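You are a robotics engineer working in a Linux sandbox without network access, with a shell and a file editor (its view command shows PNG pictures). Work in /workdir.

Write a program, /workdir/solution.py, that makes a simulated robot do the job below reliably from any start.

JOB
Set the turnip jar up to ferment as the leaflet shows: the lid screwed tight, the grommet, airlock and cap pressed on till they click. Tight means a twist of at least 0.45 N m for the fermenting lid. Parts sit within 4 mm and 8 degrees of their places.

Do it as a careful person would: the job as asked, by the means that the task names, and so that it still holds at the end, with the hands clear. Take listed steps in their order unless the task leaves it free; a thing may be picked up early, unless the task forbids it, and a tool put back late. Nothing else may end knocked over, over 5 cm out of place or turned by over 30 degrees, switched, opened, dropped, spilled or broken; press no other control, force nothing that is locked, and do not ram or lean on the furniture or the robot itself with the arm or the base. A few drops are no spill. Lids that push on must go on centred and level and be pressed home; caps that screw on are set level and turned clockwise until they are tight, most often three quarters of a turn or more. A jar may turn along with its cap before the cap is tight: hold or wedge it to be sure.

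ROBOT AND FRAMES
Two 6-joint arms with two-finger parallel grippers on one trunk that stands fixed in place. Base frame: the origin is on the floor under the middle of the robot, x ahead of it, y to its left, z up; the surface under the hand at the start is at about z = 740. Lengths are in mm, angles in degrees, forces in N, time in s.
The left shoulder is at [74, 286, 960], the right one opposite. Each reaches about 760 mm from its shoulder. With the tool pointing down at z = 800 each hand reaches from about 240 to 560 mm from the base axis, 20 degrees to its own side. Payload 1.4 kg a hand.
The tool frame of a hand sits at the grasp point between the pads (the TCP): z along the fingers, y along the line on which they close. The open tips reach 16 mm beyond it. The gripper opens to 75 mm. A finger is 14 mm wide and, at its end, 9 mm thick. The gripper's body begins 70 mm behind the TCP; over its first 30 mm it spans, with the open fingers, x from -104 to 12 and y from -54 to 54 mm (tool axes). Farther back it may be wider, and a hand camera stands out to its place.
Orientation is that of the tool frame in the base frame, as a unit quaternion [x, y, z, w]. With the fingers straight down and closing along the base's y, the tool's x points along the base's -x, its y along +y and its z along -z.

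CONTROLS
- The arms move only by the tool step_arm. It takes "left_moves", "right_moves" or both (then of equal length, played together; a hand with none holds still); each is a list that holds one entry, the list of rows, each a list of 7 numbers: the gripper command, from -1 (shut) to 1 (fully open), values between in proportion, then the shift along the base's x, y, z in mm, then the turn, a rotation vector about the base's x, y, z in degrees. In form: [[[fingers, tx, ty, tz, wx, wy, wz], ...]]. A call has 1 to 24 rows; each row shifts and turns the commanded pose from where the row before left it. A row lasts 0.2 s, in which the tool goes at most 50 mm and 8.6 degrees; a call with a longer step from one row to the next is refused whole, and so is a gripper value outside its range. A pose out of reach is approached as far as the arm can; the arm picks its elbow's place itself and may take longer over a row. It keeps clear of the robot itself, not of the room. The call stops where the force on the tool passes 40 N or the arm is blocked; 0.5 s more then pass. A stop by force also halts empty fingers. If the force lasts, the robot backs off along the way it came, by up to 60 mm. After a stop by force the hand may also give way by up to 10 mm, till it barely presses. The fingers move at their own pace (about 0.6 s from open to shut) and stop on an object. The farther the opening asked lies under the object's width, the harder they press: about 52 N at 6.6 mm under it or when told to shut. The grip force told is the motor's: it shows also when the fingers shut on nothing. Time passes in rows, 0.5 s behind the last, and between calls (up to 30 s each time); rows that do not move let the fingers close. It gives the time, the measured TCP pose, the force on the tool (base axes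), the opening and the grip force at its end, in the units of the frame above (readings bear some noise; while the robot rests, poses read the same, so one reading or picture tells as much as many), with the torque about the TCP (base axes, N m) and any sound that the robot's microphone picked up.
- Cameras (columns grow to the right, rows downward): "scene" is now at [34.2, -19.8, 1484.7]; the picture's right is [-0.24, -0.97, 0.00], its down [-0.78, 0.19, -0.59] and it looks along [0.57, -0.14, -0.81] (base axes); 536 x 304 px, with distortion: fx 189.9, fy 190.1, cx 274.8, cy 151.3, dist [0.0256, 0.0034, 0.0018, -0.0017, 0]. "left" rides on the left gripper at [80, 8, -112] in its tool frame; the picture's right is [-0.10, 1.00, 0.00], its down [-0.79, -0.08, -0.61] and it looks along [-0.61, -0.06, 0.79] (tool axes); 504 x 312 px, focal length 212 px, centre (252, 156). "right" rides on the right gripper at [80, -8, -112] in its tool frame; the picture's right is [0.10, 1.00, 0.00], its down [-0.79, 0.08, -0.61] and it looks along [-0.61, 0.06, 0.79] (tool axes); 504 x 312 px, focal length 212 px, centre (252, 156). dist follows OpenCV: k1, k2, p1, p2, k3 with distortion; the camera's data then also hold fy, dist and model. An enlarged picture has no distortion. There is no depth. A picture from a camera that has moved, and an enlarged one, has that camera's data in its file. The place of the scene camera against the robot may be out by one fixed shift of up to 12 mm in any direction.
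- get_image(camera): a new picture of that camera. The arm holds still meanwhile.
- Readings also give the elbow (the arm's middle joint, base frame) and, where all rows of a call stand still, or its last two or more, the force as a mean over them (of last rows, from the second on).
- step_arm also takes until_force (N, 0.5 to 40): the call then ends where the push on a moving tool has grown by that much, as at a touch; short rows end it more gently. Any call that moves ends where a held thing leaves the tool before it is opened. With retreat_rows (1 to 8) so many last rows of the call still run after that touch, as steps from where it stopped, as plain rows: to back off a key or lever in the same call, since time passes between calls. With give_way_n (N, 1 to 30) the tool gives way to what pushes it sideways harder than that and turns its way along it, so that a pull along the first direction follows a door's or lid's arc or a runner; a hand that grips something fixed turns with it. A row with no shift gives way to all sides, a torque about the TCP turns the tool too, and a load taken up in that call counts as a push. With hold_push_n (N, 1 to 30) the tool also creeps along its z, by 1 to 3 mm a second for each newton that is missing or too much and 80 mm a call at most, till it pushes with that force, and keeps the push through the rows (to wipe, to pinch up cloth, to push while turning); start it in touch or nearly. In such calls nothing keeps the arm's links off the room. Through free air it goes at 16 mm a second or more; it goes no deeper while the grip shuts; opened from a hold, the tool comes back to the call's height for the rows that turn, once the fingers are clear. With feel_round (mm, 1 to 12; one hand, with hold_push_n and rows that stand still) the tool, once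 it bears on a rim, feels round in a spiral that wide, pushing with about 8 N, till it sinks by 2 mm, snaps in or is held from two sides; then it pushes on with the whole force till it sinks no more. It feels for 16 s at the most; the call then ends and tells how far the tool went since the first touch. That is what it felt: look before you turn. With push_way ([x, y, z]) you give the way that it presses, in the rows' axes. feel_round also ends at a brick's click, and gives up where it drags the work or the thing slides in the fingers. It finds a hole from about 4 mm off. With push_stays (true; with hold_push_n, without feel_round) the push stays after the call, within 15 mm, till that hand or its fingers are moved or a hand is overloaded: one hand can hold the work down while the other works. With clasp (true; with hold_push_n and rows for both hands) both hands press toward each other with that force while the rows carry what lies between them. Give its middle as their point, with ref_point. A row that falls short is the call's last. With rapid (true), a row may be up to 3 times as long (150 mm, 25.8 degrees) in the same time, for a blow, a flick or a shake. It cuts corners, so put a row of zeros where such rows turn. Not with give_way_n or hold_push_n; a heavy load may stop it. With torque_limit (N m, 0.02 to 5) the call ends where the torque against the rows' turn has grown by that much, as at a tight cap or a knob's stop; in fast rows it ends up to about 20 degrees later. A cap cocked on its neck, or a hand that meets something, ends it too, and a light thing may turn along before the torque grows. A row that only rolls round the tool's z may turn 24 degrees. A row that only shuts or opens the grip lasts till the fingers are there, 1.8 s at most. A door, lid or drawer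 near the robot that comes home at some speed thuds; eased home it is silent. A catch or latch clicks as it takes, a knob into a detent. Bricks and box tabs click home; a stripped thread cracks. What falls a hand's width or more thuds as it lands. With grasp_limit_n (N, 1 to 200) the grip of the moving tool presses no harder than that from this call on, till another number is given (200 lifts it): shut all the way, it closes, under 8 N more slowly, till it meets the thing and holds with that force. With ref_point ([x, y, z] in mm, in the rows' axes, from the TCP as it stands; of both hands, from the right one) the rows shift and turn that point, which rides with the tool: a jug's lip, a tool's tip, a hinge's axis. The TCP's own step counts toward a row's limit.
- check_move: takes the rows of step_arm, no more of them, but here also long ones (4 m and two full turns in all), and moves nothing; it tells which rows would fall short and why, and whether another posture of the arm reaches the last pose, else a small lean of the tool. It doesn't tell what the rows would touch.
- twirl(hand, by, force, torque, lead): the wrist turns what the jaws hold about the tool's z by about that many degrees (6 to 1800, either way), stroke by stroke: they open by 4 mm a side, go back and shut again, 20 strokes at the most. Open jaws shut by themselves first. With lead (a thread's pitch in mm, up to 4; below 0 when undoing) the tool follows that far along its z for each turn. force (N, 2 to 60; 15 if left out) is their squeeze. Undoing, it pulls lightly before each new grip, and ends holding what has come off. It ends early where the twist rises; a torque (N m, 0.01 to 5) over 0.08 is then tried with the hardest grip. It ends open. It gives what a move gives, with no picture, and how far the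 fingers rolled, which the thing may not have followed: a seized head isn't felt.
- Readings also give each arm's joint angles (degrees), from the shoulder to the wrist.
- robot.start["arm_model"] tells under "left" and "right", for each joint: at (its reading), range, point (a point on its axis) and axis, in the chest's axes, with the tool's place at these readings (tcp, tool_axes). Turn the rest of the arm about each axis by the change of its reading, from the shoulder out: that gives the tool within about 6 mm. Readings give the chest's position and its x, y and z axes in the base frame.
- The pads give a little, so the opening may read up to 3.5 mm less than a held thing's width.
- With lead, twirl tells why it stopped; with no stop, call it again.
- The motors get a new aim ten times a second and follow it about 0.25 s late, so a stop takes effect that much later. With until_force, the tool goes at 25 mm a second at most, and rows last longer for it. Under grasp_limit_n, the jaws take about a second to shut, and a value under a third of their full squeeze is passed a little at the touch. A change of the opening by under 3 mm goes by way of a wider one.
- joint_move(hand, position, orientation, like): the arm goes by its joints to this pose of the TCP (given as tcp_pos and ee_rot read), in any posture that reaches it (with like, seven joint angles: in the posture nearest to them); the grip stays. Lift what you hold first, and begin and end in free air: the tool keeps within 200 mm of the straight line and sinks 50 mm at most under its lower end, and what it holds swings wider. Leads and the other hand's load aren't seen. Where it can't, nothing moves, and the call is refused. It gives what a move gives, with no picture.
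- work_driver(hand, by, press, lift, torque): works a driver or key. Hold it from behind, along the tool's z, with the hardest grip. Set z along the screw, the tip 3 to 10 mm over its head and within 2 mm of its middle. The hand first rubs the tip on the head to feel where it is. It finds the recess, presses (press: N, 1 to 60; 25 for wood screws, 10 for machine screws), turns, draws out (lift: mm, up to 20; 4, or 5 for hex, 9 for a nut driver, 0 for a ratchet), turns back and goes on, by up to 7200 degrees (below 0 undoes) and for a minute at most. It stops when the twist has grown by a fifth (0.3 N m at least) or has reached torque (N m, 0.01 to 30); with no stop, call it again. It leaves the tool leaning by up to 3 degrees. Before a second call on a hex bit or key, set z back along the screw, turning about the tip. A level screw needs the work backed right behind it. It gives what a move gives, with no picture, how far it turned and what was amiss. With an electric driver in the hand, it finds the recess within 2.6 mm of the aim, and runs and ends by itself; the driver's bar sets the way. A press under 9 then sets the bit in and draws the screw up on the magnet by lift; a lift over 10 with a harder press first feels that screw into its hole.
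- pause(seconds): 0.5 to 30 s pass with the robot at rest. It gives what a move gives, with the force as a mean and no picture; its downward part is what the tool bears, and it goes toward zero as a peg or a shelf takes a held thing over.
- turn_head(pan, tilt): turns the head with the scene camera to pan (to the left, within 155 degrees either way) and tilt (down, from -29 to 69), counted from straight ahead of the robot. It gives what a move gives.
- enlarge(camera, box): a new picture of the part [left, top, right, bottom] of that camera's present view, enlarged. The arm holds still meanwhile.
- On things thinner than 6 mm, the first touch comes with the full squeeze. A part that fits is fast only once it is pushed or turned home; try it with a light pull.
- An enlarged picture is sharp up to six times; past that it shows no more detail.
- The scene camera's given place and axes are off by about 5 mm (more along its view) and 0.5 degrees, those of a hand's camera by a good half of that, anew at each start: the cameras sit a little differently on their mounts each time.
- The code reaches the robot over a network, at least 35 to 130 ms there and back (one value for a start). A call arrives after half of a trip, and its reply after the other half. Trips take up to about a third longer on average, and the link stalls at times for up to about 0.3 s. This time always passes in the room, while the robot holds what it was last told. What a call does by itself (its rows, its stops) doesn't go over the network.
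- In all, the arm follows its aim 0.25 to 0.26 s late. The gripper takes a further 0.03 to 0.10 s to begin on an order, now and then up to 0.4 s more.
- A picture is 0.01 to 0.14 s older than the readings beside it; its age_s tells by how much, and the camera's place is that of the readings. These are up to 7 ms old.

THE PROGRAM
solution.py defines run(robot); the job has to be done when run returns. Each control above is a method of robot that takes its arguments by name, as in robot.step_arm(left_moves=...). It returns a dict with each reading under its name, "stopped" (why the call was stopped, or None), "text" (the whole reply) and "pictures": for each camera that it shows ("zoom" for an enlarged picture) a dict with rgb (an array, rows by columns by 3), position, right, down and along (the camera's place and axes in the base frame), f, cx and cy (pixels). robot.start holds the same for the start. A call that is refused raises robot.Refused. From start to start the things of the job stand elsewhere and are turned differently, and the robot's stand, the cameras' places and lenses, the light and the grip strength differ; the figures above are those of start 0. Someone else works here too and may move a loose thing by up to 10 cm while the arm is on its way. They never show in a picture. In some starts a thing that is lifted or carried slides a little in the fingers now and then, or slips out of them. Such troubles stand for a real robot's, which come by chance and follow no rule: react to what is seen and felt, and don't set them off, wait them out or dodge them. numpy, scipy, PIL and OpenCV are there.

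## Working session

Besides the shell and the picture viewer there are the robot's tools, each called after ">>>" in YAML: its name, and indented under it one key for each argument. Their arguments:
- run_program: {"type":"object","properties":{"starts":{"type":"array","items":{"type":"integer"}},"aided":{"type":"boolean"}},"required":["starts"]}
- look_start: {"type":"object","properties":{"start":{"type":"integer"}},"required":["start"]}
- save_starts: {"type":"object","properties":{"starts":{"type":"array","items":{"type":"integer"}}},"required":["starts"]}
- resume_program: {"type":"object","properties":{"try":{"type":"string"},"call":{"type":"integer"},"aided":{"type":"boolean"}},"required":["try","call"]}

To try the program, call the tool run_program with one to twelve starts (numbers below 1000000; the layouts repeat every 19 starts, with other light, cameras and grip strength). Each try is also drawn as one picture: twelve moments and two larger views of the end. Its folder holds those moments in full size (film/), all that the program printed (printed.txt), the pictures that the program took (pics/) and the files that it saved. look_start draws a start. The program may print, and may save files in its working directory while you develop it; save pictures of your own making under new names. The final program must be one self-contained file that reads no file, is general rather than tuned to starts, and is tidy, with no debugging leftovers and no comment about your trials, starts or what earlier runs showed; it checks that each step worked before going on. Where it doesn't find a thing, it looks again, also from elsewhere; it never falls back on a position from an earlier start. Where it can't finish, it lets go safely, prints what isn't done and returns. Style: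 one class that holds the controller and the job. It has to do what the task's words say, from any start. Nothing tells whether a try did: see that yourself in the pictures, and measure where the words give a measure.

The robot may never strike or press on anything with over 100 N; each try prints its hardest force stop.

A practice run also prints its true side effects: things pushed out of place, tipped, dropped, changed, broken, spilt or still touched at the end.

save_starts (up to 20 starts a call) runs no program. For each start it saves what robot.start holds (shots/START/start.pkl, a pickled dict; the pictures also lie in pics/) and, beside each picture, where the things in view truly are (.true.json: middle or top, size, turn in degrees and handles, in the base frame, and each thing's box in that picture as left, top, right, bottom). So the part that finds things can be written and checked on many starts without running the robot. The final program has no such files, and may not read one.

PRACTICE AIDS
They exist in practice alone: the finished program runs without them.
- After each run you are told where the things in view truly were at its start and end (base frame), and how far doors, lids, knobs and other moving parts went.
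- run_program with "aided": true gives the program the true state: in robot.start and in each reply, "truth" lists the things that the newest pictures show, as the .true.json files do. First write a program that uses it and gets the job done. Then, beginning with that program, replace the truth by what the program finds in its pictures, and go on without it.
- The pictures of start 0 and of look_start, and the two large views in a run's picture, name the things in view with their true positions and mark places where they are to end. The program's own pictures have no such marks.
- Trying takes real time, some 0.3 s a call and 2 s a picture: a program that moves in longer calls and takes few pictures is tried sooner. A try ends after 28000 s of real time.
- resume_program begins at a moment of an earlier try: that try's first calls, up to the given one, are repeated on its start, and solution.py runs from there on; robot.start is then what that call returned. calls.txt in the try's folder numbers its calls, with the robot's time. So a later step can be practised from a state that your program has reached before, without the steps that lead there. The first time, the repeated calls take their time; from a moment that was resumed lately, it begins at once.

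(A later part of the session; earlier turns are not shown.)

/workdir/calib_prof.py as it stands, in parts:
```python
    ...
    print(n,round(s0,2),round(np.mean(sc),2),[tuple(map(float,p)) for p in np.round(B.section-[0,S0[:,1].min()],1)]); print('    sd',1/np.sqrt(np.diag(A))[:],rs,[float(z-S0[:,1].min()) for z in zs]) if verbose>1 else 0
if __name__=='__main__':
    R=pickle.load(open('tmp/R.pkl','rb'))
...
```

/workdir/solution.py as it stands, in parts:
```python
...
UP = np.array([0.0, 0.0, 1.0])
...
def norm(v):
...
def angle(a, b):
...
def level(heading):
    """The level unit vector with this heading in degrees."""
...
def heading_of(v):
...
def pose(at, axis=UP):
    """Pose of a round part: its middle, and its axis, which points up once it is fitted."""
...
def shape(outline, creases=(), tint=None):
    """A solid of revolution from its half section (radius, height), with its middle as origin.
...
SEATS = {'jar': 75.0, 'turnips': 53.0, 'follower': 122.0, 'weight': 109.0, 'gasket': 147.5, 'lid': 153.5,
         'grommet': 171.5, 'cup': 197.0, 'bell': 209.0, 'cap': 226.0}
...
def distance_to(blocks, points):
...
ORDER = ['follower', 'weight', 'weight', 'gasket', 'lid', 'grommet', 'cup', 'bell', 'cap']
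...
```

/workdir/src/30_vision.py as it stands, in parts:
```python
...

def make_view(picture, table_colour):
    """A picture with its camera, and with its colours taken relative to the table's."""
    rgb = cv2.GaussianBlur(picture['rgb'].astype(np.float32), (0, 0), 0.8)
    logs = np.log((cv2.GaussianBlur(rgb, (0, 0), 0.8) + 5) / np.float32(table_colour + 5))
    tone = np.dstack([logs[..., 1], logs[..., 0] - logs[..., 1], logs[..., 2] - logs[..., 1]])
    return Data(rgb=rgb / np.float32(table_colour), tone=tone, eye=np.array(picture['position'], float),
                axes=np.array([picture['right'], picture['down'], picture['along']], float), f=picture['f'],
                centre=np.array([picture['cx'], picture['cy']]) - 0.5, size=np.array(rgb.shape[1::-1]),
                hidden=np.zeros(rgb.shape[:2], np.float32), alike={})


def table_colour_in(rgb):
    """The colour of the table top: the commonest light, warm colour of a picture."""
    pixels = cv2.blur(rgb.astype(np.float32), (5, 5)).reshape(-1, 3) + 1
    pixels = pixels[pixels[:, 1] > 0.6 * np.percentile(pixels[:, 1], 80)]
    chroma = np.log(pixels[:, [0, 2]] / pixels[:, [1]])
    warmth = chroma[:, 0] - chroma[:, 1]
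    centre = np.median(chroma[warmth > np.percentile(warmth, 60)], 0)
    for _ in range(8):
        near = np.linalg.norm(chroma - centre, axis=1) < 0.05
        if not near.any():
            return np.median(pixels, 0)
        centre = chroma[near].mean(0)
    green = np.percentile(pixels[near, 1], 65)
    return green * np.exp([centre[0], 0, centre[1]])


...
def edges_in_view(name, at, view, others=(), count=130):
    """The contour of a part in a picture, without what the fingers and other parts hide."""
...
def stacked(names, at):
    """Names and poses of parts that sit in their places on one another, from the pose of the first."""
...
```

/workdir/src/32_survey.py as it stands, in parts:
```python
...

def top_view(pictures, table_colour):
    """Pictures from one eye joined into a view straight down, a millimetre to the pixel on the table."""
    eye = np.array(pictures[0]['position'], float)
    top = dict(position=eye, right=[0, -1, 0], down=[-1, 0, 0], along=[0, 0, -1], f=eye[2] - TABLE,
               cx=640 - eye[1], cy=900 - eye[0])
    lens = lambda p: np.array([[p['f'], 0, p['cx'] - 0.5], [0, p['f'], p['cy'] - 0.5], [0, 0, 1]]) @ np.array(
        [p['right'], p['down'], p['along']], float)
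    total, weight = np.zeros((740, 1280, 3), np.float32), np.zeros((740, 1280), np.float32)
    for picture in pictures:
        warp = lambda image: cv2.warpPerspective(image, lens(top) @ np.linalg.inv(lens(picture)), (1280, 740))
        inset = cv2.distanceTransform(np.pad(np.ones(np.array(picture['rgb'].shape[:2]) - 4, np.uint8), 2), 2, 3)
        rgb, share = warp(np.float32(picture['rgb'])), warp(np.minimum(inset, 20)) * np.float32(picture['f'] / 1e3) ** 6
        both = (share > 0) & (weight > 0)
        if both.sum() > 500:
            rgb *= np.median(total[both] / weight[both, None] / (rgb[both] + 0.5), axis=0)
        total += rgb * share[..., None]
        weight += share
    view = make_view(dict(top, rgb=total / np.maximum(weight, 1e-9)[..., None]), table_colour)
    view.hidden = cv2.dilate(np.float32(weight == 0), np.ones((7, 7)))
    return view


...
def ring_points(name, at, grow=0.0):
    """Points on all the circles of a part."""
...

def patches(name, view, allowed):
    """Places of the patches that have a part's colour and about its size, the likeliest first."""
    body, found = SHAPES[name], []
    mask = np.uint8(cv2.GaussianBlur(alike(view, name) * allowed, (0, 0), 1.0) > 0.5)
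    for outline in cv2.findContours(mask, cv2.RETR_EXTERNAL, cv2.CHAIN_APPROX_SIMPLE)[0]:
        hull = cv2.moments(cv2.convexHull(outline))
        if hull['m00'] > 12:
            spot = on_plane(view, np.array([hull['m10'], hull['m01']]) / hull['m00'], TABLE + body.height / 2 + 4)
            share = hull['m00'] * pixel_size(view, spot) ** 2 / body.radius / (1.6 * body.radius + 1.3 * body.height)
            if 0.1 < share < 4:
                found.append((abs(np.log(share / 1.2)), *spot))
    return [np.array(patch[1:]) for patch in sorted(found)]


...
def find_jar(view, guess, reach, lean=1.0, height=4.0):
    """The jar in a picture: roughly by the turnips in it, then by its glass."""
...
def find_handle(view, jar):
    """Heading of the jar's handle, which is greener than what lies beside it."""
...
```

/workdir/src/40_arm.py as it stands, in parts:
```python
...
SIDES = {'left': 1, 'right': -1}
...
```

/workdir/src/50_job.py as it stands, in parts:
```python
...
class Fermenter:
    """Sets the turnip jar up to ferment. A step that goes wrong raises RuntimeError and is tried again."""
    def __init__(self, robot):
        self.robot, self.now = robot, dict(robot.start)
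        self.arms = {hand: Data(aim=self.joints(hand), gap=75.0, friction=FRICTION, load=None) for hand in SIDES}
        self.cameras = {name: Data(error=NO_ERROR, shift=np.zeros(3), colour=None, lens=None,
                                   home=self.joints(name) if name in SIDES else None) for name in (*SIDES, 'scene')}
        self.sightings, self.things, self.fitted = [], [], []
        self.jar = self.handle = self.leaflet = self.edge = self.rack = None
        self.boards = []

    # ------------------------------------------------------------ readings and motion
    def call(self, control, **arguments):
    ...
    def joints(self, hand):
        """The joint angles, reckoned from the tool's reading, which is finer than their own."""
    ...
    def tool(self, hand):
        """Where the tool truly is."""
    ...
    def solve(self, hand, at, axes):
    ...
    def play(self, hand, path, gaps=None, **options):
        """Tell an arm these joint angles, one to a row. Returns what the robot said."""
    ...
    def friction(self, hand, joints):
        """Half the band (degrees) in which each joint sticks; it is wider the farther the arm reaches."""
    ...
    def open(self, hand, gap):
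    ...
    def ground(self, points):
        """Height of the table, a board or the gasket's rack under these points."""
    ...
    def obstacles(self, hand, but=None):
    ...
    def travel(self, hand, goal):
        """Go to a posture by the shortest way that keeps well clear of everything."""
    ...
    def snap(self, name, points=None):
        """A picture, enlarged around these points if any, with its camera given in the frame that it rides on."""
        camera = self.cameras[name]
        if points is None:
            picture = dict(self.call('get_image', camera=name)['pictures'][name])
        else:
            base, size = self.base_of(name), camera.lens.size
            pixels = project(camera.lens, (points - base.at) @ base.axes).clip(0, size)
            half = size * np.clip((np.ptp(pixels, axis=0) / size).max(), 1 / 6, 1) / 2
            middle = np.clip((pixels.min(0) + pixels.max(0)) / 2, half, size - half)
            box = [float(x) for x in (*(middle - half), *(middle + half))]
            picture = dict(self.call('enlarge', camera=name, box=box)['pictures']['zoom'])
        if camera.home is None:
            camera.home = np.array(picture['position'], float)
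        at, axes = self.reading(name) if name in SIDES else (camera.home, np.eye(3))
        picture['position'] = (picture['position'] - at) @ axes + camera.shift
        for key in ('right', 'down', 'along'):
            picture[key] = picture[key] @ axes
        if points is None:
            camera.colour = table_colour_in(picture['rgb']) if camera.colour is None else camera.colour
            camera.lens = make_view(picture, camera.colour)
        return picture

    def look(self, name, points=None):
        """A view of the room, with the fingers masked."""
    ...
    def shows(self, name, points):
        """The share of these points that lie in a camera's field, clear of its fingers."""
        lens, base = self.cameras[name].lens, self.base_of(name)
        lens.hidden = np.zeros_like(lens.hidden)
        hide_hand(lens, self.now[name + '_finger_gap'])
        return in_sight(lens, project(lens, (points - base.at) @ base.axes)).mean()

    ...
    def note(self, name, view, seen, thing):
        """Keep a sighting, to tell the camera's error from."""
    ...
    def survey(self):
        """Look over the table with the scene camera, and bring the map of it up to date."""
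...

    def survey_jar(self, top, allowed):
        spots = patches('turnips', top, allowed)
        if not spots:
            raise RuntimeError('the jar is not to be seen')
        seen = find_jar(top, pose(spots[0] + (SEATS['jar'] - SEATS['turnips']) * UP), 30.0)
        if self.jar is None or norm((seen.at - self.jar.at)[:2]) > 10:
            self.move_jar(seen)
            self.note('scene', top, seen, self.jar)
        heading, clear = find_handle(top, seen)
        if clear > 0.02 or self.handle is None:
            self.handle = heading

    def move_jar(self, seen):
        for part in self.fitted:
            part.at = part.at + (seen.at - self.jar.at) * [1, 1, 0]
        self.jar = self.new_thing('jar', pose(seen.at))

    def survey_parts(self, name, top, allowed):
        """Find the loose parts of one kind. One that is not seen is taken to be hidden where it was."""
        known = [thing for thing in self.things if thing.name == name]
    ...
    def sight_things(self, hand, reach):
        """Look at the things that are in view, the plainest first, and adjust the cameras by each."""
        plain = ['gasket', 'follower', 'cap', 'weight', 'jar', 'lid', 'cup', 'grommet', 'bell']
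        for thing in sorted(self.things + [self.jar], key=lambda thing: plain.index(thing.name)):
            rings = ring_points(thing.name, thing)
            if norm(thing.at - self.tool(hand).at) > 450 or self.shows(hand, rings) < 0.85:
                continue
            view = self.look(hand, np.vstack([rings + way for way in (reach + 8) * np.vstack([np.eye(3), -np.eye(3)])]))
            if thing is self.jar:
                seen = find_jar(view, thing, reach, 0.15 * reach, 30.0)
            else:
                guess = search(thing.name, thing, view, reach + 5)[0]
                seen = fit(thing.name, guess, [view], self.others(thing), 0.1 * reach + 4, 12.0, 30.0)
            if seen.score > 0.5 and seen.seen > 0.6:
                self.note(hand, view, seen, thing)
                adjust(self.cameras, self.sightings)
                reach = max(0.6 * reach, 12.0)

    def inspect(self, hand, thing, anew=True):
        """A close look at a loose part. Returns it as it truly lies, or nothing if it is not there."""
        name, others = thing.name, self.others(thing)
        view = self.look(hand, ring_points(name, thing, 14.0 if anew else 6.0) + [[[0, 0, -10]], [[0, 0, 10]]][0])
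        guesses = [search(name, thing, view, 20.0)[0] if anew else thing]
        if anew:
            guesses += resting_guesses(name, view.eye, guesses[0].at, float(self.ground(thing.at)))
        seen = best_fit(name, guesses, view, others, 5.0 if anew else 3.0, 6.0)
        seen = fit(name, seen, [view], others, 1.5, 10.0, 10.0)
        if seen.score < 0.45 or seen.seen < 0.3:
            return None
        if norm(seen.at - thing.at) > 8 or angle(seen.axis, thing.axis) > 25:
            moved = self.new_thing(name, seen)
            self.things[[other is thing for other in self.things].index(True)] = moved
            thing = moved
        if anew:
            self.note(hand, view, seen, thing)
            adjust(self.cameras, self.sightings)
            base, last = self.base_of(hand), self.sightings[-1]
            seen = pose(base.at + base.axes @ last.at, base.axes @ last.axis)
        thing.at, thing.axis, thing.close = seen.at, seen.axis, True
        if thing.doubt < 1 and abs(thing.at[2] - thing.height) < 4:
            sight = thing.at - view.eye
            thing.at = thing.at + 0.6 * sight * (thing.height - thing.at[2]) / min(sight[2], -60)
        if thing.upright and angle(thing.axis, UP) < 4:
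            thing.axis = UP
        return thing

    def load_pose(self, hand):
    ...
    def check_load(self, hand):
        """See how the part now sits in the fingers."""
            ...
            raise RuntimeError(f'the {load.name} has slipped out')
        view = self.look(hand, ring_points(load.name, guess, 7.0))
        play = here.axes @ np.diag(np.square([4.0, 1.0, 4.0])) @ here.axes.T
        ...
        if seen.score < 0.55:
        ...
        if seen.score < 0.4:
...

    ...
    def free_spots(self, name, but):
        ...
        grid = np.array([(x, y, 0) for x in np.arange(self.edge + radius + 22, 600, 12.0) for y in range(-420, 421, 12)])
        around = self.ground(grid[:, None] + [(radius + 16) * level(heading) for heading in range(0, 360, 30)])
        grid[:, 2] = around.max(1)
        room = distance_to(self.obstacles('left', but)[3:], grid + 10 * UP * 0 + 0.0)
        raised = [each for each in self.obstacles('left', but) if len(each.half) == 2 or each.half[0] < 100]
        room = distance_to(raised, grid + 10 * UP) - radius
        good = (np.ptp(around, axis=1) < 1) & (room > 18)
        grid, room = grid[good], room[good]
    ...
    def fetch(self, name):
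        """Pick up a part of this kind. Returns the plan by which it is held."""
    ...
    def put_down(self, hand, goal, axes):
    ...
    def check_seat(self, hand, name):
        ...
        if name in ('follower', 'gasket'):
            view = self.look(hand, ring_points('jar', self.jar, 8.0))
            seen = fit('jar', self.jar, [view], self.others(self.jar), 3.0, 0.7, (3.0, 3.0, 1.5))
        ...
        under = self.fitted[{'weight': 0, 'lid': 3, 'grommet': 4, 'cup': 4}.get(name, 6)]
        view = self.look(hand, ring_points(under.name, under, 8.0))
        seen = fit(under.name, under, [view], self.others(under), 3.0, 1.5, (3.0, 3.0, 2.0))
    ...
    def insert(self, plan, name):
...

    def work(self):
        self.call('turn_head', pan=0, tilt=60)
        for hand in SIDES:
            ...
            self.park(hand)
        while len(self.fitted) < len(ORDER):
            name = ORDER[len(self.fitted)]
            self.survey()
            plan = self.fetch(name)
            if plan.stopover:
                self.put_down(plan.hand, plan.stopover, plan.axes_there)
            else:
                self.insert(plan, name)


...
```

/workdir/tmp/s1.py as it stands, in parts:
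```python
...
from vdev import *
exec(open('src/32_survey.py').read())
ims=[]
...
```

```bash
cd /workdir && python - <<'E'
import re
p='src/50_job.py'; s=open(p).read()
old=s[s.index("    def survey_jar"):s.index("    def move_jar")]
new='''    def survey_jar(self, top, allowed):
        """Find the jar: where it was, if it is still there, or else by the colour of the turnips."""
        if self.jar is not None:
            seen = fit(['jar', 'turnips'], self.jar, [top], self.others(self.jar), 3.0, 1.0, (5.0, 5.0, 3.0))
            self.dev = seen
            if seen.score > 0.45 and norm((seen.at - self.jar.at)[:2]) < 10:
                return
        found = [find_jar(top, pose(spot + (SEATS['jar'] - SEATS['turnips']) * UP), 30.0)
                 for spot in patches('turnips', top, allowed)[:4]]
        found = [fit(['jar', 'turnips'], seen, [top], (), 2.0, 1.0, 1.0) for seen in found]
        seen = max(found, key=lambda each: each.evidence, default=None)
        if seen is None or seen.score < 0.4:
            raise RuntimeError('the jar is not to be seen')
        self.dev = seen
        self.move_jar(seen)
        self.note('scene', top, seen, self.jar)
        self.handle = find_handle(top, seen)[0]

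'''
s=s.replace(old,new)
s=s.replace("            camera.lens = make_view(picture, camera.colour)\n","            camera.lens = lens_of(picture)\n")
s=s.replace("        lens.hidden = np.zeros_like(lens.hidden)\n","        lens = Data(**vars(lens), hidden=np.zeros(lens.size[::-1], np.float32))\n")
s=s.replace("ring_points(name, thing, 14.0 if anew else 6.0) + [[[0, 0, -10]], [[0, 0, 10]]][0])","around(name, thing, 18.0 if anew else 6.0))")
s=s.replace("view = self.look(hand, np.vstack([rings + way for way in (reach + 8) * np.vstack([np.eye(3), -np.eye(3)])]))","view = self.look(hand, around(thing.name, thing, reach + 8))")
s=s.replace("            rings = ring_points(thing.name, thing)\n            if norm(thing.at - self.tool(hand).at) > 450 or self.shows(hand, rings) < 0.85:","            if norm(thing.at - self.tool(hand).at) > 450 or self.shows(hand, ring_points(thing.name, thing)) < 0.85:")
s=s.replace("ring_points(load.name, guess, 7.0))","around(load.name, guess, 6.0))").replace("ring_points('jar', self.jar, 8.0)","around('jar', self.jar, 7.0)").replace("ring_points(under.name, under, 8.0)","around(under.name, under, 7.0)")
s=s.replace("        room = distance_to(self.obstacles('left', but)[3:], grid + 10 * UP * 0 + 0.0)\n","")
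s=s.replace("around = self.ground(grid[:, None]","heights = self.ground(grid[:, None]").replace("around.max(1)","heights.max(1)").replace("np.ptp(around, axis=1)","np.ptp(heights, axis=1)")
s=s.replace('''        while len(self.fitted) < len(ORDER):
            name = ORDER[len(self.fitted)]
            self.survey()
            plan = self.fetch(name)
            if plan.stopover:
                self.put_down(plan.hand, plan.stopover, plan.axes_there)
            else:
                self.insert(plan, name)
''','''
    def step(self):
        name = ORDER[len(self.fitted)]
        self.survey()
        plan = self.fetch(name)
        if plan.stopover:
            self.put_down(plan.hand, plan.stopover, plan.axes_there)
        else:
            self.insert(plan, name)

    def work(self):
        if not self.ready:
            self.prepare()
            self.ready = True
        while len(self.fitted) < len(ORDER):
            self.step()
''').replace("    def work(self):\n        self.call('turn_head'","    def prepare(self):\n        self.call('turn_head'").replace("        self.boards = []\n","        self.boards, self.ready = [], False\n")
open(p,'w').write(s)

p='src/30_vision.py'; s=open(p).read()
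old=s[s.index("def make_view"):s.index("def table_colour_in")]
new='''def lens_of(picture):
    """The camera that took a picture."""
    return Data(eye=np.array(picture['position'], float), size=np.array(picture['rgb'].shape[1::-1]),
                axes=np.array([picture['right'], picture['down'], picture['along']], float), f=picture['f'],
                centre=np.array([picture['cx'], picture['cy']]) - 0.5)


def make_view(picture, table_colour):
    """A picture with its camera, and with its colours taken relative to the table's."""
    rgb = cv2.GaussianBlur(picture['rgb'].astype(np.float32), (0, 0), 0.8)
    logs = np.log((cv2.GaussianBlur(rgb, (0, 0), 0.8) + 5) / np.float32(table_colour + 5))
    tone = np.dstack([logs[..., 1], logs[..., 0] - logs[..., 1], logs[..., 2] - logs[..., 1]])
    return Data(**vars(lens_of(picture)), rgb=rgb / np.float32(table_colour), tone=tone, alike={},
                hidden=np.zeros(rgb.shape[:2], np.float32))


'''
s=s.replace(old,new); open(p,'w').write(s)

p='src/32_survey.py'; s=open(p).read()
s=s.replace('''def patches(name''','''def around(name, at, margin):
    """Points that enclose a part with a margin."""
    return np.vstack([ring_points(name, at) + way for way in margin * np.vstack([np.eye(3), -np.eye(3)])])


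def patches(name''')
open(p,'w').write(s)
E
cat > src/95_dev.py <<'E'


# ================================================================ DEV HARNESS (not in final)
import pickle, time, traceback, zlib, base64
np.set_printoptions(precision=1, suppress=True, linewidth=200)
LOG, VIEWS = [], []
DEV = Data(bot=None, truth={}, n=0, t0=time.process_time(), fits=[], last=None, save=True)
def short(t): return t['name'].split()[0] if 'board' in t['name'] else t['name'].split()[-1]
def true_of(name, at):
    c = [t for t in (DEV.bot.now.get('truth') or []) if short(t) == name]
    if not c: return None
    t = min(c, key=lambda t: norm(at - t['centre']))
    return Data(at=np.array(t['centre']) + (21.5 * level(t['yaw']) if name == 'jar' else 0), tilt=t['tilt'], yaw=t['yaw'])
def say(*a): print(f"[{DEV.n} {DEV.bot.now.get('time_s', 0):.0f}s]", *a)
def versus(name, at):
    t = true_of(name, at.at)
    return f'{at.at} T{angle(at.axis, UP):.1f}' + (f' err {at.at - t.at} trueT{t.tilt} yaw{t.yaw}' if t else '')
def wrap_method(name, after, before=None):
    old = getattr(Fermenter, name, None)
    if old is None: return
    def new(self, *a, **k):
        if before: before(self, *a, **k)
        try:
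            r = old(self, *a, **k)
        except RuntimeError as e:
            if not getattr(e, 'told', 0):
                e.told = 1; say('RAISE', name, e, sc()); overlay('fail')
            raise
        after(self, r, *a, **k); return r
    setattr(Fermenter, name, new)
def a_call(self, r, control, **k):
    DEV.n += 1
    slim = dict(r, pictures={c: {a: b for a, b in p.items() if a != 'rgb'} for c, p in r.get('pictures', {}).items()})
    LOG.append((control, k, slim))
    if r.get('stopped') and not k.keys() & {'torque_limit', 'until_force'}: say('STOPPED', r['stopped'])
    for line in r['text'].splitlines():
        if any(w in line.lower() for w in ('sound', 'heard', 'click', 'thud', 'crack')): say('SOUND', line[:200])
wrap_method('call', a_call)
def a_look(self, v, name, *a, **k):
    v.n = DEV.n
    VIEWS.append(dict(n=DEV.n, camera=name, eye=v.eye, axes=v.axes, colour=self.cameras[name].colour, hidden=zlib.compress(np.uint8(v.hidden).tobytes()), fits=[]))
wrap_method('look', a_look)
_fit = fit
def fit(names, start, views, others=(), *a, **k):
    r = _fit(names, start, views, others, *a, **k); DEV.last = (names, r, views[0], others)
    if VIEWS and getattr(views[0], 'n', -1) == VIEWS[-1]['n']:
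        VIEWS[-1]['fits'].append((names, pose(start.at, start.axis), [(n, pose(o.at, o.axis)) for n, o in others], a, r))
    return r
def sc(): return 'sc%.2f seen%.2f' % (DEV.last[1].score, DEV.last[1].seen) if DEV.last else ''
def overlay(kind): pass
def checkpoint(self, *a):
    if DEV.save:
        state = {k: v for k, v in vars(self).items() if k not in ('robot', 'now')}
        pickle.dump(state, open(f'state_{DEV.n:03d}.pkl', 'wb'))
        say('--- step', len(self.fitted), ORDER[len(self.fitted)] if len(self.fitted) < 9 else 'end', 'cpu%.0f' % (time.process_time() - DEV.t0))
wrap_method('step', lambda s, r: None, checkpoint)
wrap_method('survey', lambda s, r: say('survey', [t.name[:3] + ('' if t.axis[2] > .9 else '_T%.0f' % angle(t.axis, UP)) for t in s.things], 'jar', s.jar.at, s.handle, 'sc%.2f' % s.dev.score if hasattr(s, 'dev') else ''))
wrap_method('calibrate', lambda s, r, h: say('calib', h, s.cameras[h].error[:9], s.cameras[h].shift, s.arms[h].friction * 10, len(s.sightings)))
wrap_method('inspect', lambda s, r, h, t, **k: say('inspect', t.name, sc(), versus(t.name, r) if r else None))
wrap_method('check_load', lambda s, r, h: say('load', sc(), 'gap', s.now[h + '_finger_gap'], s.arms[h].load.at, 'phi%.1f' % heading_of(-s.arms[h].load.axis[[2, 0]]), versus(s.arms[h].load.name, s.load_pose(h))))
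wrap_method('check_seat', lambda s, r, h, n: say('seat', sc(), DEV.last[0], versus(DEV.last[0] if isinstance(DEV.last[0], str) else DEV.last[0][0], DEV.last[1])))
def hd(axes): return heading_of(-axes[:, 0] + axes[:, 2])
def a_pick(s, t, r): say('pick', t.name, r.hand, r.hold, r.tilt, 'hd%.0f->%.0f' % (hd(r.axes), hd(r.axes_there)), 'cost%.1f' % r.cost, (r.stopover.at, r.stopover.axis) if r.stopover else '')
wrap_method('pick', lambda *a: None, a_pick)
RESUME = None
def run(robot):
    DEV.bot = Fermenter(robot)
    if RESUME:
        DEV.n = RESUME[0]
        vars(DEV.bot).update(pickle.loads(zlib.decompress(base64.b64decode(RESUME[1]))))
    try:
        globals().get('experiment', Fermenter.work)(DEV.bot)
    except Exception:
        print(traceback.format_exc()[-900:])
    finally:
        say('END cpu%.0f' % (time.process_time() - DEV.t0))
        pickle.dump(dict(log=LOG, views=VIEWS, first=RESUME[0] if RESUME else 0), open('log.pkl', 'wb'))
E
cat > build.sh <<'E'
#!/bin/bash
# build.sh | build.sh final | build.sh resume runs/X/state_N.pkl [experiment.py]
cd /workdir; cat src/[0-8]*.py > solution.py
if [ "$1" != final ]; then
  cat src/95_dev.py >> solution.py
  if [ "$1" = resume ]; then
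    python - "$2" >> solution.py <<'P'
import sys, zlib, base64, re
print('RESUME =', (int(re.findall(r'state_(\d+)', sys.argv[1])[0]), base64.b64encode(zlib.compress(open(sys.argv[1], 'rb').read())).decode()))
P
    [ -n "$3" ] && cat "$3" >> solution.py
  elif [ -n "$1" ]; then cat "$1" >> solution.py
  fi
fi
python -c "import ast;ast.parse(open('solution.py').read())"; wc -l solution.py
E
cat > rv.py <<'E'
"""Offline access to the views of a run: L=load('011'); v=view(L,n); show(L,[n,..],'tmp/a.png')"""
import glob, pickle, zlib, json, sys
import numpy as np, cv2
for f in sorted(glob.glob('/workdir/src/[1-4]*.py')): exec(open(f).read())
np.set_printoptions(precision=1, suppress=True, linewidth=200)
def load(run):
    d = glob.glob(f'/workdir/runs/{run}*')[0]
    L = pickle.load(open(d + '/log.pkl', 'rb')); L['dir'] = d
    return L
def picture(L, n):
    c, k, r = L['log'][n - 1 - L['first']]
    name = 'zoom' if c == 'enlarge' else k['camera']
    p = dict(r['pictures'][name])
    for m in (n + 1, n + 1 - L['first']):
        f = f"{L['dir']}/pics/{m:03d}_{name}"
        if glob.glob(f + '.json') and abs(json.load(open(f + '.json'))['cx'] - p['cx']) < 0.2: break
    p['rgb'] = cv2.imread(f + '.png')[..., ::-1].copy()
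    return p
def entry(L, n): return [v for v in L['views'] if v['n'] == n][0]
def view(L, n):
    e = entry(L, n); p = picture(L, n)
    v = make_view(p, e['colour']); v.eye, v.axes, v.raw = e['eye'], e['axes'], p['rgb']
    v.hidden = np.frombuffer(zlib.decompress(e['hidden']), np.uint8).reshape(v.hidden.shape).astype(np.float32)
    v.fits = e['fits']
    return v
def draw(v, items, others=(), gain=1.3):
    im = np.clip(v.raw[..., ::-1] * gain, 0, 255).astype(np.uint8).copy()
    for (names, at), col in zip(items, [(0, 255, 0), (0, 255, 255), (255, 0, 255), (255, 255, 0)] * 3):
        names = [names] if isinstance(names, str) else names
        mem = stacked(names, at)
        for n, m in mem:
            for x, y in edges_in_view(n, m, v, [*others, *(o for o in mem if o[1] is not m)]).pixels: cv2.circle(im, (int(round(x)), int(round(y))), 1, col, -1)
    return im
def sheet(ims, out='/workdir/tmp/a.png', cols=3, scale=1.0):
    h, w = max(i.shape[0] for i in ims), max(i.shape[1] for i in ims)
    ims = [np.pad(i, ((0, h - i.shape[0]), (0, w - i.shape[1]), (0, 0))) for i in ims]
    ims += [np.zeros_like(ims[0])] * (-len(ims) % cols)
    im = np.vstack([np.hstack(ims[k:k + cols]) for k in range(0, len(ims), cols)])
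    cv2.imwrite(out, cv2.resize(im, None, fx=scale, fy=scale, interpolation=cv2.INTER_AREA))
def show(L, ns, cols=3, scale=None):
    ims = []
    for n in ns:
        try:
            v = view(L, n)
            last = {}
            for names, start, others, a, r in v.fits: last[str(names)] = (names, r, others)
            im = draw(v, [(a, b) for a, b, _ in last.values()], list(last.values())[-1][2] if last else ())
            txt = ' '.join('%s %.2f' % (a, b.score) for a, b, _ in last.values())
        except IndexError:
            im, txt = picture(L, n)['rgb'][..., ::-1].copy(), ''
        cv2.putText(im, f'{n} {txt}', (4, 16), 0, 0.55, (255, 255, 255), 2); ims.append(im)
    sheet(ims, cols=min(cols, len(ims)), scale=scale or min(1, 1400 / (ims[0].shape[1] * min(cols, len(ims)))))
if __name__ == '__main__':
    show(load(sys.argv[1]), [int(a) for a in sys.argv[2:]])
E
./build.sh
```

```text
1666 solution.py
```

>>> run_program:
  starts: [6]
  aided: true

```text
start 6: the program ran to its end; ended at 169 s after 110 calls; force stops 0; side effects: pj weight0 is still touched; picture: runs/011_start6/film.png
truly, at the start (base frame, mm): turnip jar middle [407.0, 32.0, 815.0], turned -81.0 degrees; pickle follower middle [366.0, 247.0, 772.0], turned -155.0 degrees; stoneware weight middle [507.0, 360.0, 755.0], turned -103.0 degrees; stoneware weight middle [309.0, 343.0, 747.0], turned 90.0 degrees; jar gasket middle [548.0, 224.0, 761.0], turned -88.0 degrees; airlock bell middle [319.0, -250.0, 757.0], turned 129.0 degrees; fermenting lid middle [567.0, -146.0, 766.0], turned -5.0 degrees; lid grommet middle [381.0, -104.0, 758.0], turned -91.0 degrees; airlock cup middle [607.0, -283.0, 782.0], turned -83.0 degrees; airlock cap middle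 [448.0, -335.0, 752.0], turned -151.0 degrees; white fermenting board middle [491.0, 277.0, 748.0], turned -88.0 degrees; grey fermenting board middle [482.0, -197.0, 754.0], turned -87.0 degrees
truly, at the end (base frame, mm): turnip jar middle [407.0, 32.0, 815.0], turned -81.0 degrees; pickle follower middle [408.0, 14.0, 862.0], turned -170.0 degrees; stoneware weight middle [431.0, -8.0, 952.0], turned -154.0 degrees; stoneware weight middle [309.0, 343.0, 747.0], turned 90.0 degrees; jar gasket middle [548.0, 224.0, 761.0], turned -88.0 degrees; airlock bell middle [319.0, -250.0, 757.0], turned 129.0 degrees; fermenting lid middle [567.0, -146.0, 766.0], turned -5.0 degrees; lid grommet middle [381.0, -104.0, 758.0], turned -91.0 degrees; airlock cup middle [607.0, -283.0, 782.0], turned -83.0 degrees; airlock cap middle [448.0, -335.0, 752.0], turned -151.0 degrees; grey fermenting board middle [482.0, -197.0, 754.0], turned -87.0 degrees; fermenting leaflet middle [770.0, -30.0, 873.0], turned -82.0 degrees; white fermenting board middle [491.0, 277.0, 748.0], turned -88.0 degrees
08.    4.3 816.4] T0.2 err [-2.4 -6.5  1.4] trueT0 yaw-81.0
[70 100s] load sc0.92 seen0.83 gap 10.2 [ 5.1 -0.1 19.4] phi29.6 [407.4   2.3 923.2] T0.3 err [-2.6 -4.7  2.2] trueT2 yaw175.0
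[71 100s] seat sc0.75 seen0.39 jar [408.7   5.3 816.3] T0.2 err [-1.6 -5.5  1.3] trueT0 yaw-81.0
[73 103s] load sc0.92 seen0.82 gap 10.2 [ 4.6 -0.1 19.2] phi29.5 [410.1   4.2 921.1] T0.2 err [-1.9 -4.8  3.1] trueT2 yaw175.0
[74 103s] seat sc0.75 seen0.40 jar [409.1   5.6 816.7] T0.2 err [-1.3 -5.1  1.7] trueT0 yaw-81.0
[76 106s] load sc0.91 seen0.83 gap 10.2 [ 4.9 -0.1 19.6] phi29.6 [408.4   6.5 922.2] T0.2 err [-1.6 -4.5  3.2] trueT2 yaw175.0
[77 106s] seat sc0.77 seen0.41 jar [409.3   5.7 816.6] T0.3 err [-1.1 -5.1  1.6] trueT0 yaw-81.0
follower lowered [ 19.3 -18.1  48.9]
follower 3.0 [ 21.  -18.8  48.9] []
[85 130s] --- step 1 weight cpu25
[94 134s] survey ['wei', 'wei', 'gas', 'lid', 'gro', 'cup', 'bel_T163', 'cap'] jar [409.3   5.7 816.6] 98.0 sc0.54
[97 142s] inspect weight sc0.77 seen1.00 [504.3 356.1 754.3] T0.0 err [-2.7 -3.9 -0.7] trueT0 yaw-103.0
[97 142s] pick weight left (np.float64(0.5), 0.0) 25.0 hd10->-40 cost-0.9 
[101 150s] inspect weight sc0.64 seen1.00 [504.1 356.6 754.9] T0.0 err [-2.9 -3.4 -0.1] trueT0 yaw-103.0
[106 160s] load sc0.65 seen0.81 gap 52.7 [ 2.5 -0.4 11. ] phi25.0 [494.1 354.4 779.6] T2.3 err [-1.9 -3.6  1.6] trueT3 yaw-103.0
[109 169s] load sc0.68 seen0.82 gap 52.7 [ 2.2 -0.1 11.7] phi24.1 [432.3 -14.6 954.8] T0.1 err [ 1.3 -6.6  2.8] trueT1 yaw-154.0
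[110 169s] RAISE check_seat the follower is not where it was seen sc0.02 seen0.81
st recent call last):
  File "solution.py", line 1661, in run
    globals().get('experiment', Fermenter.work)(DEV.bot)
    ~~~~~~~~~~~~~~~~~~~~~~~~~~~~~~~~~~~~~~~~~~~^^^^^^^^^
  File "solution.py", line 1585, in work
    self.step()
    ~~~~~~~~~^^
  File "solution.py", line 1613, in new
    r = old(self, *a, **k)
  File "solution.py", line 1578, in step
    self.insert(plan, name)
    ~~~~~~~~~~~^^^^^^^^^^^^
  File "solution.py", line 1545, in insert
    at, axes, meet = self.bring_over(plan, name)
                     ~~~~~~~~~~~~~~~^^^^^^^^^^^^
  File "solution.py", line 1529, in bring_over
    self.check_seat(hand, name)
    ~~~~~~~~~~~~~~~^^^^^^^^^^^^
  File "solution.py", line 1613, in new
    r = old(self, *a, **k)
  File "solution.py", line 1515, in check_seat
    raise RuntimeError(f'the {under.name} is not where it was seen')
RuntimeError: the follower is not where it was seen

[110 169s] END cpu31
```

```bash
cd /workdir && cat > tr.py <<'E'
import sys
from rv import *
L=load(sys.argv[1]); a,b=int(sys.argv[2]),int(sys.argv[3]); h=sys.argv[4] if len(sys.argv)>4 else None
for n in range(a,b+1):
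    if not 0<=n-1-L['first']<len(L['log']): continue
    c,k,r=L['log'][n-1-L['first']]
    if c not in('step_arm','pause'): continue
    for hand in SIDES:
        if hand+'_moves' in k or hand==h:
            rows=np.array(k[hand+'_moves'][0]) if hand+'_moves' in k else np.zeros((0,7))
            tt=[(t['name'].split()[-1][:3],t['centre'],t['tilt'],t['yaw']) for t in r.get('truth') or [] if any(w in t['name'] for w in sys.argv[5:])]
            print(n,hand[0],len(rows),rows[:,1:4].sum(0),'pos',r[hand+'_tcp_pos'],'F',r[hand+'_force'],'M',r[hand+'_moment'],'gap',r[hand+'_finger_gap'],(r['stopped'] or '')[:60],*tt)
E
python tr.py 011 72 85 left follower; python rv.py 011 76 77 110
```

```text
72 l 11 [ 1.3  3.  -0.8] pos [403.1, -3.3, 956.0] F [-0.4, -0.8, -0.4] M [-0.04, -0.03, 0.02] gap 10.2  ('fol', [412.0, 9.0, 918.0], 2, 175.0)
75 l 11 [-0.9  1.6  1.6] pos [401.6, -1.0, 957.4] F [-0.9, 0.7, -1.0] M [-0.03, 0.02, 0.01] gap 10.2  ('fol', [410.0, 11.0, 919.0], 2, 175.0)
78 l 12 [ 0.8 -0.7 -4.5] pos [402.1, -1.6, 955.8] F [0.9, -1.1, 0.2] M [0.03, 0.08, -0.01] gap 10.2  ('fol', [412.0, 11.0, 918.0], 2, 175.0)
79 l 11 [ 0.3 -0.1 -2.9] pos [402.5, 0.2, 951.7] F [-1.9, 1.5, -1.3] M [0.0, 0.02, 0.01] gap 10.2  ('fol', [412.0, 13.0, 914.0], 2, 176.0)
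80 l 11 [-0.1 -1.9  1.2] pos [404.5, -3.9, 953.9] F [2.6, -1.9, 0.2] M [0.04, 0.02, -0.01] gap 10.2  ('fol', [415.0, 9.0, 916.0], 2, 175.0)
81 l 24 [ -2.9  -0.8 -62.7] pos [419.1, -19.9, 950.0] F [-5.8, 5.0, 14.4] M [0.27, 0.38, -0.09] gap 10.2  ('fol', [435.0, -7.0, 915.0], 4, 178.0)
82 l 7 [1.4 2.4 7.6] pos [420.5, -19.0, 951.3] F [-1.7, 1.5, 9.8] M [0.03, 0.09, -0.02] gap 10.0  ('fol', [435.0, -8.0, 915.0], 4, 178.0)
83 l 14 [ 0. -0.  0.] pos [422.1, -19.7, 951.4] F [-2.4, 1.2, 10.5] M [0.18, 0.17, 0.02] gap 10.0  ('fol', [436.0, -9.0, 914.0], 2, 178.0)
84 l 3 [0. 0. 0.] pos [414.0, -13.4, 926.4] F [-0.3, -0.4, 6.2] M [0.12, -0.04, 0.01] gap 26.0  ('fol', [425.0, -1.0, 917.0], 34, -177.0)
85 l 13 [-0.8  0.7 76.1] pos [400.1, 0.3, 957.9] F [0.2, -0.1, -3.1] M [0.0, -0.05, 0.0] gap 26.0  ('fol', [408.0, 14.0, 862.0], 0, -170.0)[ WARN:0@0.337] global loadsave.cpp:275 findDecoder imread_('/workdir/runs/011_start6/pics/077_zoom.png'): can't open/read file: check file path/integrity
Traceback (most recent call last):
  File "/workdir/rv.py", line 54, in <module>
    show(load(sys.argv[1]), [int(a) for a in sys.argv[2:]])
    ~~~~^^^^^^^^^^^^^^^^^^^^^^^^^^^^^^^^^^^^^^^^^^^^^^^^^^^
  File "/workdir/rv.py", line 44, in show
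    v = view(L, n)
  File "/workdir/rv.py", line 21, in view
    e = entry(L, n); p = picture(L, n)
                         ~~~~~~~^^^^^^
  File "/workdir/rv.py", line 17, in picture
    p['rgb'] = cv2.imread(f + '.png')[..., ::-1].copy()
               ~~~~~~~~~~~~~~~~~~~~~~^^^^^^^^^^^
TypeError: 'NoneType' object is not subscriptable
```

View /workdir/tmp/a.png

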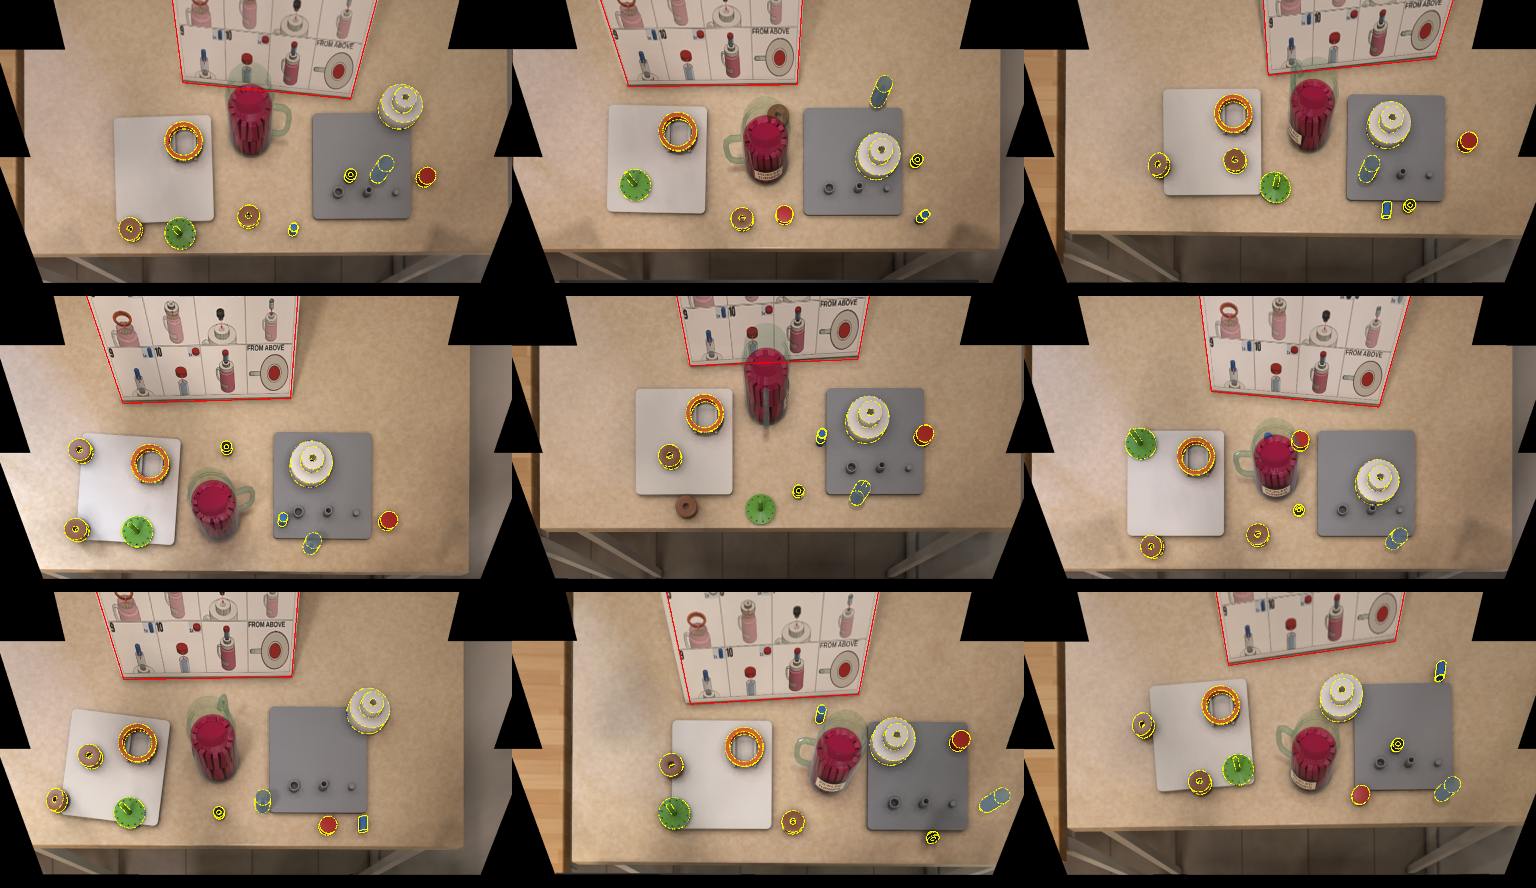

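```bash
cd /workdir && ls runs/011_start6 runs/011_start6/pics | tr '\n' ' ' | cut -c1-900; python - <<'E'
from rv import *
L=load('011'); print([(i+1) for i,(c,k,r) in enumerate(L['log']) if c in('enlarge','get_image')])
print([i+1 for i,(c,k,r) in enumerate(L['log']) if r['pictures']][:40])
E
cat > tmp/e1.py <<'E'
def creep(self, hand, goal, rows=2, share=1.0):
    arm = self.arms[hand]
    q = self.joints(hand); e = goal - q
    need = abs(e) > [0.04, 0.04, 0.05, 0.12, 0.15, 0.4]
    lag = np.where(e > 0, arm.lag[0], arm.lag[1])
    aim = np.where(need, q + share * e + lag, q + np.clip(arm.aim - q, 0.6 * arm.lag[1], 0.6 * arm.lag[0]))
    self.play(hand, [aim] * rows)
    q1 = self.joints(hand); moved = q1 - q
    for j in range(6):
        k = 0 if e[j] > 0 else 1
        if need[j]:
            if abs(moved[j]) > 0.05 and moved[j] * e[j] > 0: arm.lag[k, j] = aim[j] - q1[j]
            else: arm.lag[k, j] = aim[j] - q1[j] + 0.0 * np.sign(e[j])
    return e, moved, aim - q1
def experiment(self):
    hand = 'left'; arm = self.arms[hand]
    rng = np.random.default_rng(0)
    np.set_printoptions(precision=2)
    for base, hdg in (((409, 6, 1000), -40), ((520, 200, 900), -10)):
        axes = tool(hdg, 30)
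        self.travel(hand, self.solve(hand, np.array(base, float), axes))
        b = self.friction(hand, arm.aim); arm.lag = 0.75 * np.array([b, -b]); print('b', b)
        for t in range(8):
            at = base + rng.uniform(-4, 4, 3)
            goal = self.solve(hand, at, axes)
            out = []
            for k in range(5):
                e, m, lag = creep(self, hand, goal)
                out.append((self.tool(hand).at - at).round(1).tolist())
                if t in (0, 5) and k < 4: print('   e', e, 'm', m, 'lag', lag)
            print(t, *out)
        print(arm.lag)
E
./build.sh resume runs/011_start6/state_085.pkl tmp/e1.py
```

```text
runs/011_start6: calls.txt film film.png log.pkl pics printed.txt solution.py state_045.pkl state_085.pkl  runs/011_start6/pics: 000_left.json 000_left.png 000_right.json 000_right.png 000_scene.json 000_scene.png 005_scene.json 005_scene.png 006_zoom.json 006_zoom.png 007_zoom.json 007_zoom.png 008_zoom.json 008_zoom.png 009_zoom.json 009_zoom.png 010_zoom.json 010_zoom.png 011_zoom.json 011_zoom.png 012_zoom.json 012_zoom.png 013_zoom.json 013_zoom.png 016_left.json 016_left.png 018_zoom.json 018_zoom.png 020_zoom.json 020_zoom.png 021_left.json 021_left.png 025_zoom.json 025_zoom.png 026_zoom.json 026_zoom.png 031_zoom.json 031_zoom.png 032_zoom.json 032_zoom.png 036_right.json 036_right.png 038_zoom.json 038_zoom.png 041_zoom.json 041_zoom.png 042_right.json 042_right.png 045_zoom.json 045_zoom.png 046_zoom.json 046_zoom.png 047_zoom.json 047_zoom.png 054_zoom.json 054_zoom.png 055_z
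[4, 5, 6, 7, 8, 9, 10, 11, 12, 14, 16, 18, 19, 22, 23, 27, 28, 31, 33, 35, 36, 39, 40, 41, 46, 47, 48, 49, 50, 51, 52, 53, 55, 59, 64, 67, 68, 70, 71, 73, 74, 76, 77, 87, 88, 89, 90, 91, 92, 93, 94, 97, 101, 106, 109, 110]
[4, 5, 6, 7, 8, 9, 10, 11, 12, 14, 16, 18, 19, 22, 23, 27, 28, 31, 33, 35, 36, 39, 40, 41, 46, 47, 48, 49, 50, 51, 52, 53, 55, 59, 64, 67, 68, 70, 71, 73]
1699 solution.py
```

>>> resume_program:
  try: "011_start6"
  call: 85

```text
start 6: the program ran to its end; ended at 219 s after 82 calls; force stops 0; side effects: none; picture: runs/012_start6/film.png
truly, at the start (base frame, mm): turnip jar middle [407.0, 32.0, 815.0], turned -81.0 degrees; pickle follower middle [366.0, 247.0, 772.0], turned -155.0 degrees; stoneware weight middle [507.0, 360.0, 755.0], turned -103.0 degrees; stoneware weight middle [309.0, 343.0, 747.0], turned 90.0 degrees; jar gasket middle [548.0, 224.0, 761.0], turned -88.0 degrees; airlock bell middle [319.0, -250.0, 757.0], turned 129.0 degrees; fermenting lid middle [567.0, -146.0, 766.0], turned -5.0 degrees; lid grommet middle [381.0, -104.0, 758.0], turned -91.0 degrees; airlock cup middle [607.0, -283.0, 782.0], turned -83.0 degrees; airlock cap middle [448.0, -335.0, 752.0], turned -151.0 degrees; white fermenting board middle [491.0, 277.0, 748.0], turned -88.0 degrees; grey fermenting board middle [482.0, -197.0, 754.0], turned -87.0 degrees
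truly, at the end (base frame, mm): turnip jar middle [407.0, 32.0, 815.0], turned -81.0 degrees; pickle follower middle [411.0, 9.0, 862.0], turned -180.0 degrees; stoneware weight middle [507.0, 360.0, 755.0], turned -103.0 degrees; stoneware weight middle [309.0, 343.0, 747.0], turned 90.0 degrees; jar gasket middle [548.0, 224.0, 761.0], turned -88.0 degrees; airlock bell middle [319.0, -250.0, 757.0], turned 129.0 degrees; fermenting lid middle [567.0, -146.0, 766.0], turned -5.0 degrees; lid grommet middle [381.0, -104.0, 758.0], turned -91.0 degrees; airlock cup middle [607.0, -283.0, 782.0], turned -83.0 degrees; airlock cap middle [448.0, -335.0, 752.0], turned -151.0 degrees; white fermenting board middle [491.0, 277.0, 748.0], turned -88.0 degrees; fermenting leaflet middle [770.0, -30.0, 873.0], turned -82.0 degrees; grey fermenting board middle [482.0, -197.0, 754.0], turned -87.0 degrees
ag [ -0.14   8.71 -18.26  16.7   -0.62   0.43]
   e [ 0.23  0.71  0.45 -0.45 -0.1   0.24] m [ 0.19  0.36  1.15 -0.42 -0.07  0.09] lag [  0.1   11.29 -16.15  15.17  -0.43   0.32]
5 [-0.5, -1.0, 8.6] [0.6, -1.1, -3.4] [0.9, 2.2, 7.1] [-1.9, 2.3, -1.6] [17.2, -12.7, 3.8]
6 [3.1, -1.0, 5.7] [-0.8, -1.5, -0.7] [-0.3, -0.6, -3.5] [-0.3, -0.2, 2.3] [-0.0, -0.3, 0.7]
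7 [0.1, -0.2, 0.2] [-0.7, -0.4, -1.7] [18.0, -15.3, 8.7] [-1.6, -0.2, -1.8] [16.7, -13.6, 19.6]
[[  0.1   11.11 -16.39  16.86  -0.18   0.88]
 [ -0.42   8.28 -18.06  15.43  -0.77  -0.93]]
b [0.52 1.52 1.17 1.07 0.9  0.93]
   e [ -0.71   7.54 -12.88  15.33  -0.35   1.06] m [-0.41  1.    0.06 -0.23 -0.16  0.58] lag [ -0.69   7.69 -13.82  16.36  -0.86   1.17]
   e [ -0.3    6.55 -12.94  15.56  -0.19   0.48] m [ -0.25   4.83 -10.87  15.02  -0.12   0.81] lag [ -0.73   9.4  -15.88  16.9   -0.93   0.84]
   e [-0.05  1.71 -2.06  0.54 -0.07 -0.33] m [-0.14  1.57 -1.52  0.53 -0.04 -0.1 ] lag [ -0.64   9.54 -16.42  16.91  -0.52   0.61]
   e [ 0.09  0.14 -0.55  0.01 -0.03 -0.23] m [ 0.44  0.72 -0.49 -5.48  0.16  0.1 ] lag [  0.04   8.96 -16.48  15.62  -0.68   0.4 ]
0 [-1.6, -1.1, -0.1] [-6.8, 1.1, 1.9] [-2.4, 1.2, -2.0] [19.8, -7.1, 4.0] [8.5, 0.4, 75.3]
1 [-65.4, 14.7, -69.1] [-2.7, 1.5, -2.3] [-1.6, 2.2, 0.7] [42.0, -10.0, -5.0] [0.9, 0.4, -9.4]
2 [-4.3, 3.4, -7.7] [-19.1, 4.4, -18.6] [10.5, -1.4, 20.3] [-2.5, 0.7, 8.9] [-1.0, 0.7, 1.0]
3 [-0.8, -0.6, -0.8] [-0.8, 0.3, -0.9] [-0.8, -0.1, 0.5] [-1.0, -0.6, -0.2] [-17.9, 3.5, -17.4]
4 [2.0, -2.2, 4.9] [-1.6, -1.2, -5.0] [21.3, -4.8, 6.2] [3.3, -1.0, 3.8] [-6.0, -0.7, -1.6]
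   e [ 0.11  0.34  0.7  -2.28  0.07  0.07] m [ 0.19  0.38  0.05 -2.    0.05  0.1 ] lag [ -0.04   8.72 -13.    14.56  -0.67  -0.42]
   e [-0.08 -0.04  0.65 -0.29  0.02 -0.03] m [-0.32 -0.05  0.43 -0.26 -0.06 -0.18] lag [ -0.43   6.3  -12.78  14.54  -0.56  -0.17]
   e [ 0.24  0.01  0.22 -0.02  0.08  0.15] m [ 0.28 -0.16  0.24 -4.71  0.08  0.01] lag [ -0.08   5.39 -12.79  14.36  -0.64  -0.18]
   e [-0.04  0.18 -0.02  4.69  0.    0.14] m [-0.12  0.17  4.36  4.46 -0.05  0.11] lag [ -0.36   8.73 -13.65  16.31  -0.57  -0.3 ]
5 [2.0, -1.2, 3.0] [1.4, 1.5, 1.3] [18.1, -4.3, 8.8] [-22.3, 5.4, -23.5] [-0.9, 0.1, 4.8]
6 [2.5, 0.7, -1.5] [-16.6, 4.2, -19.4] [3.4, -2.2, 3.5] [21.1, -3.7, 7.8] [-19.9, 4.8, -22.7]
7 [-2.9, 2.0, -2.0] [18.2, -3.2, 3.2] [5.8, -0.6, 4.4] [-2.9, 2.1, 0.5] [2.7, -0.4, 3.6]
[[ -0.05   8.81 -12.76  17.12  -0.16   0.86]
 [ -0.29   6.13 -15.7   15.26  -1.09  -0.58]]
[167 219s] END cpu1
```

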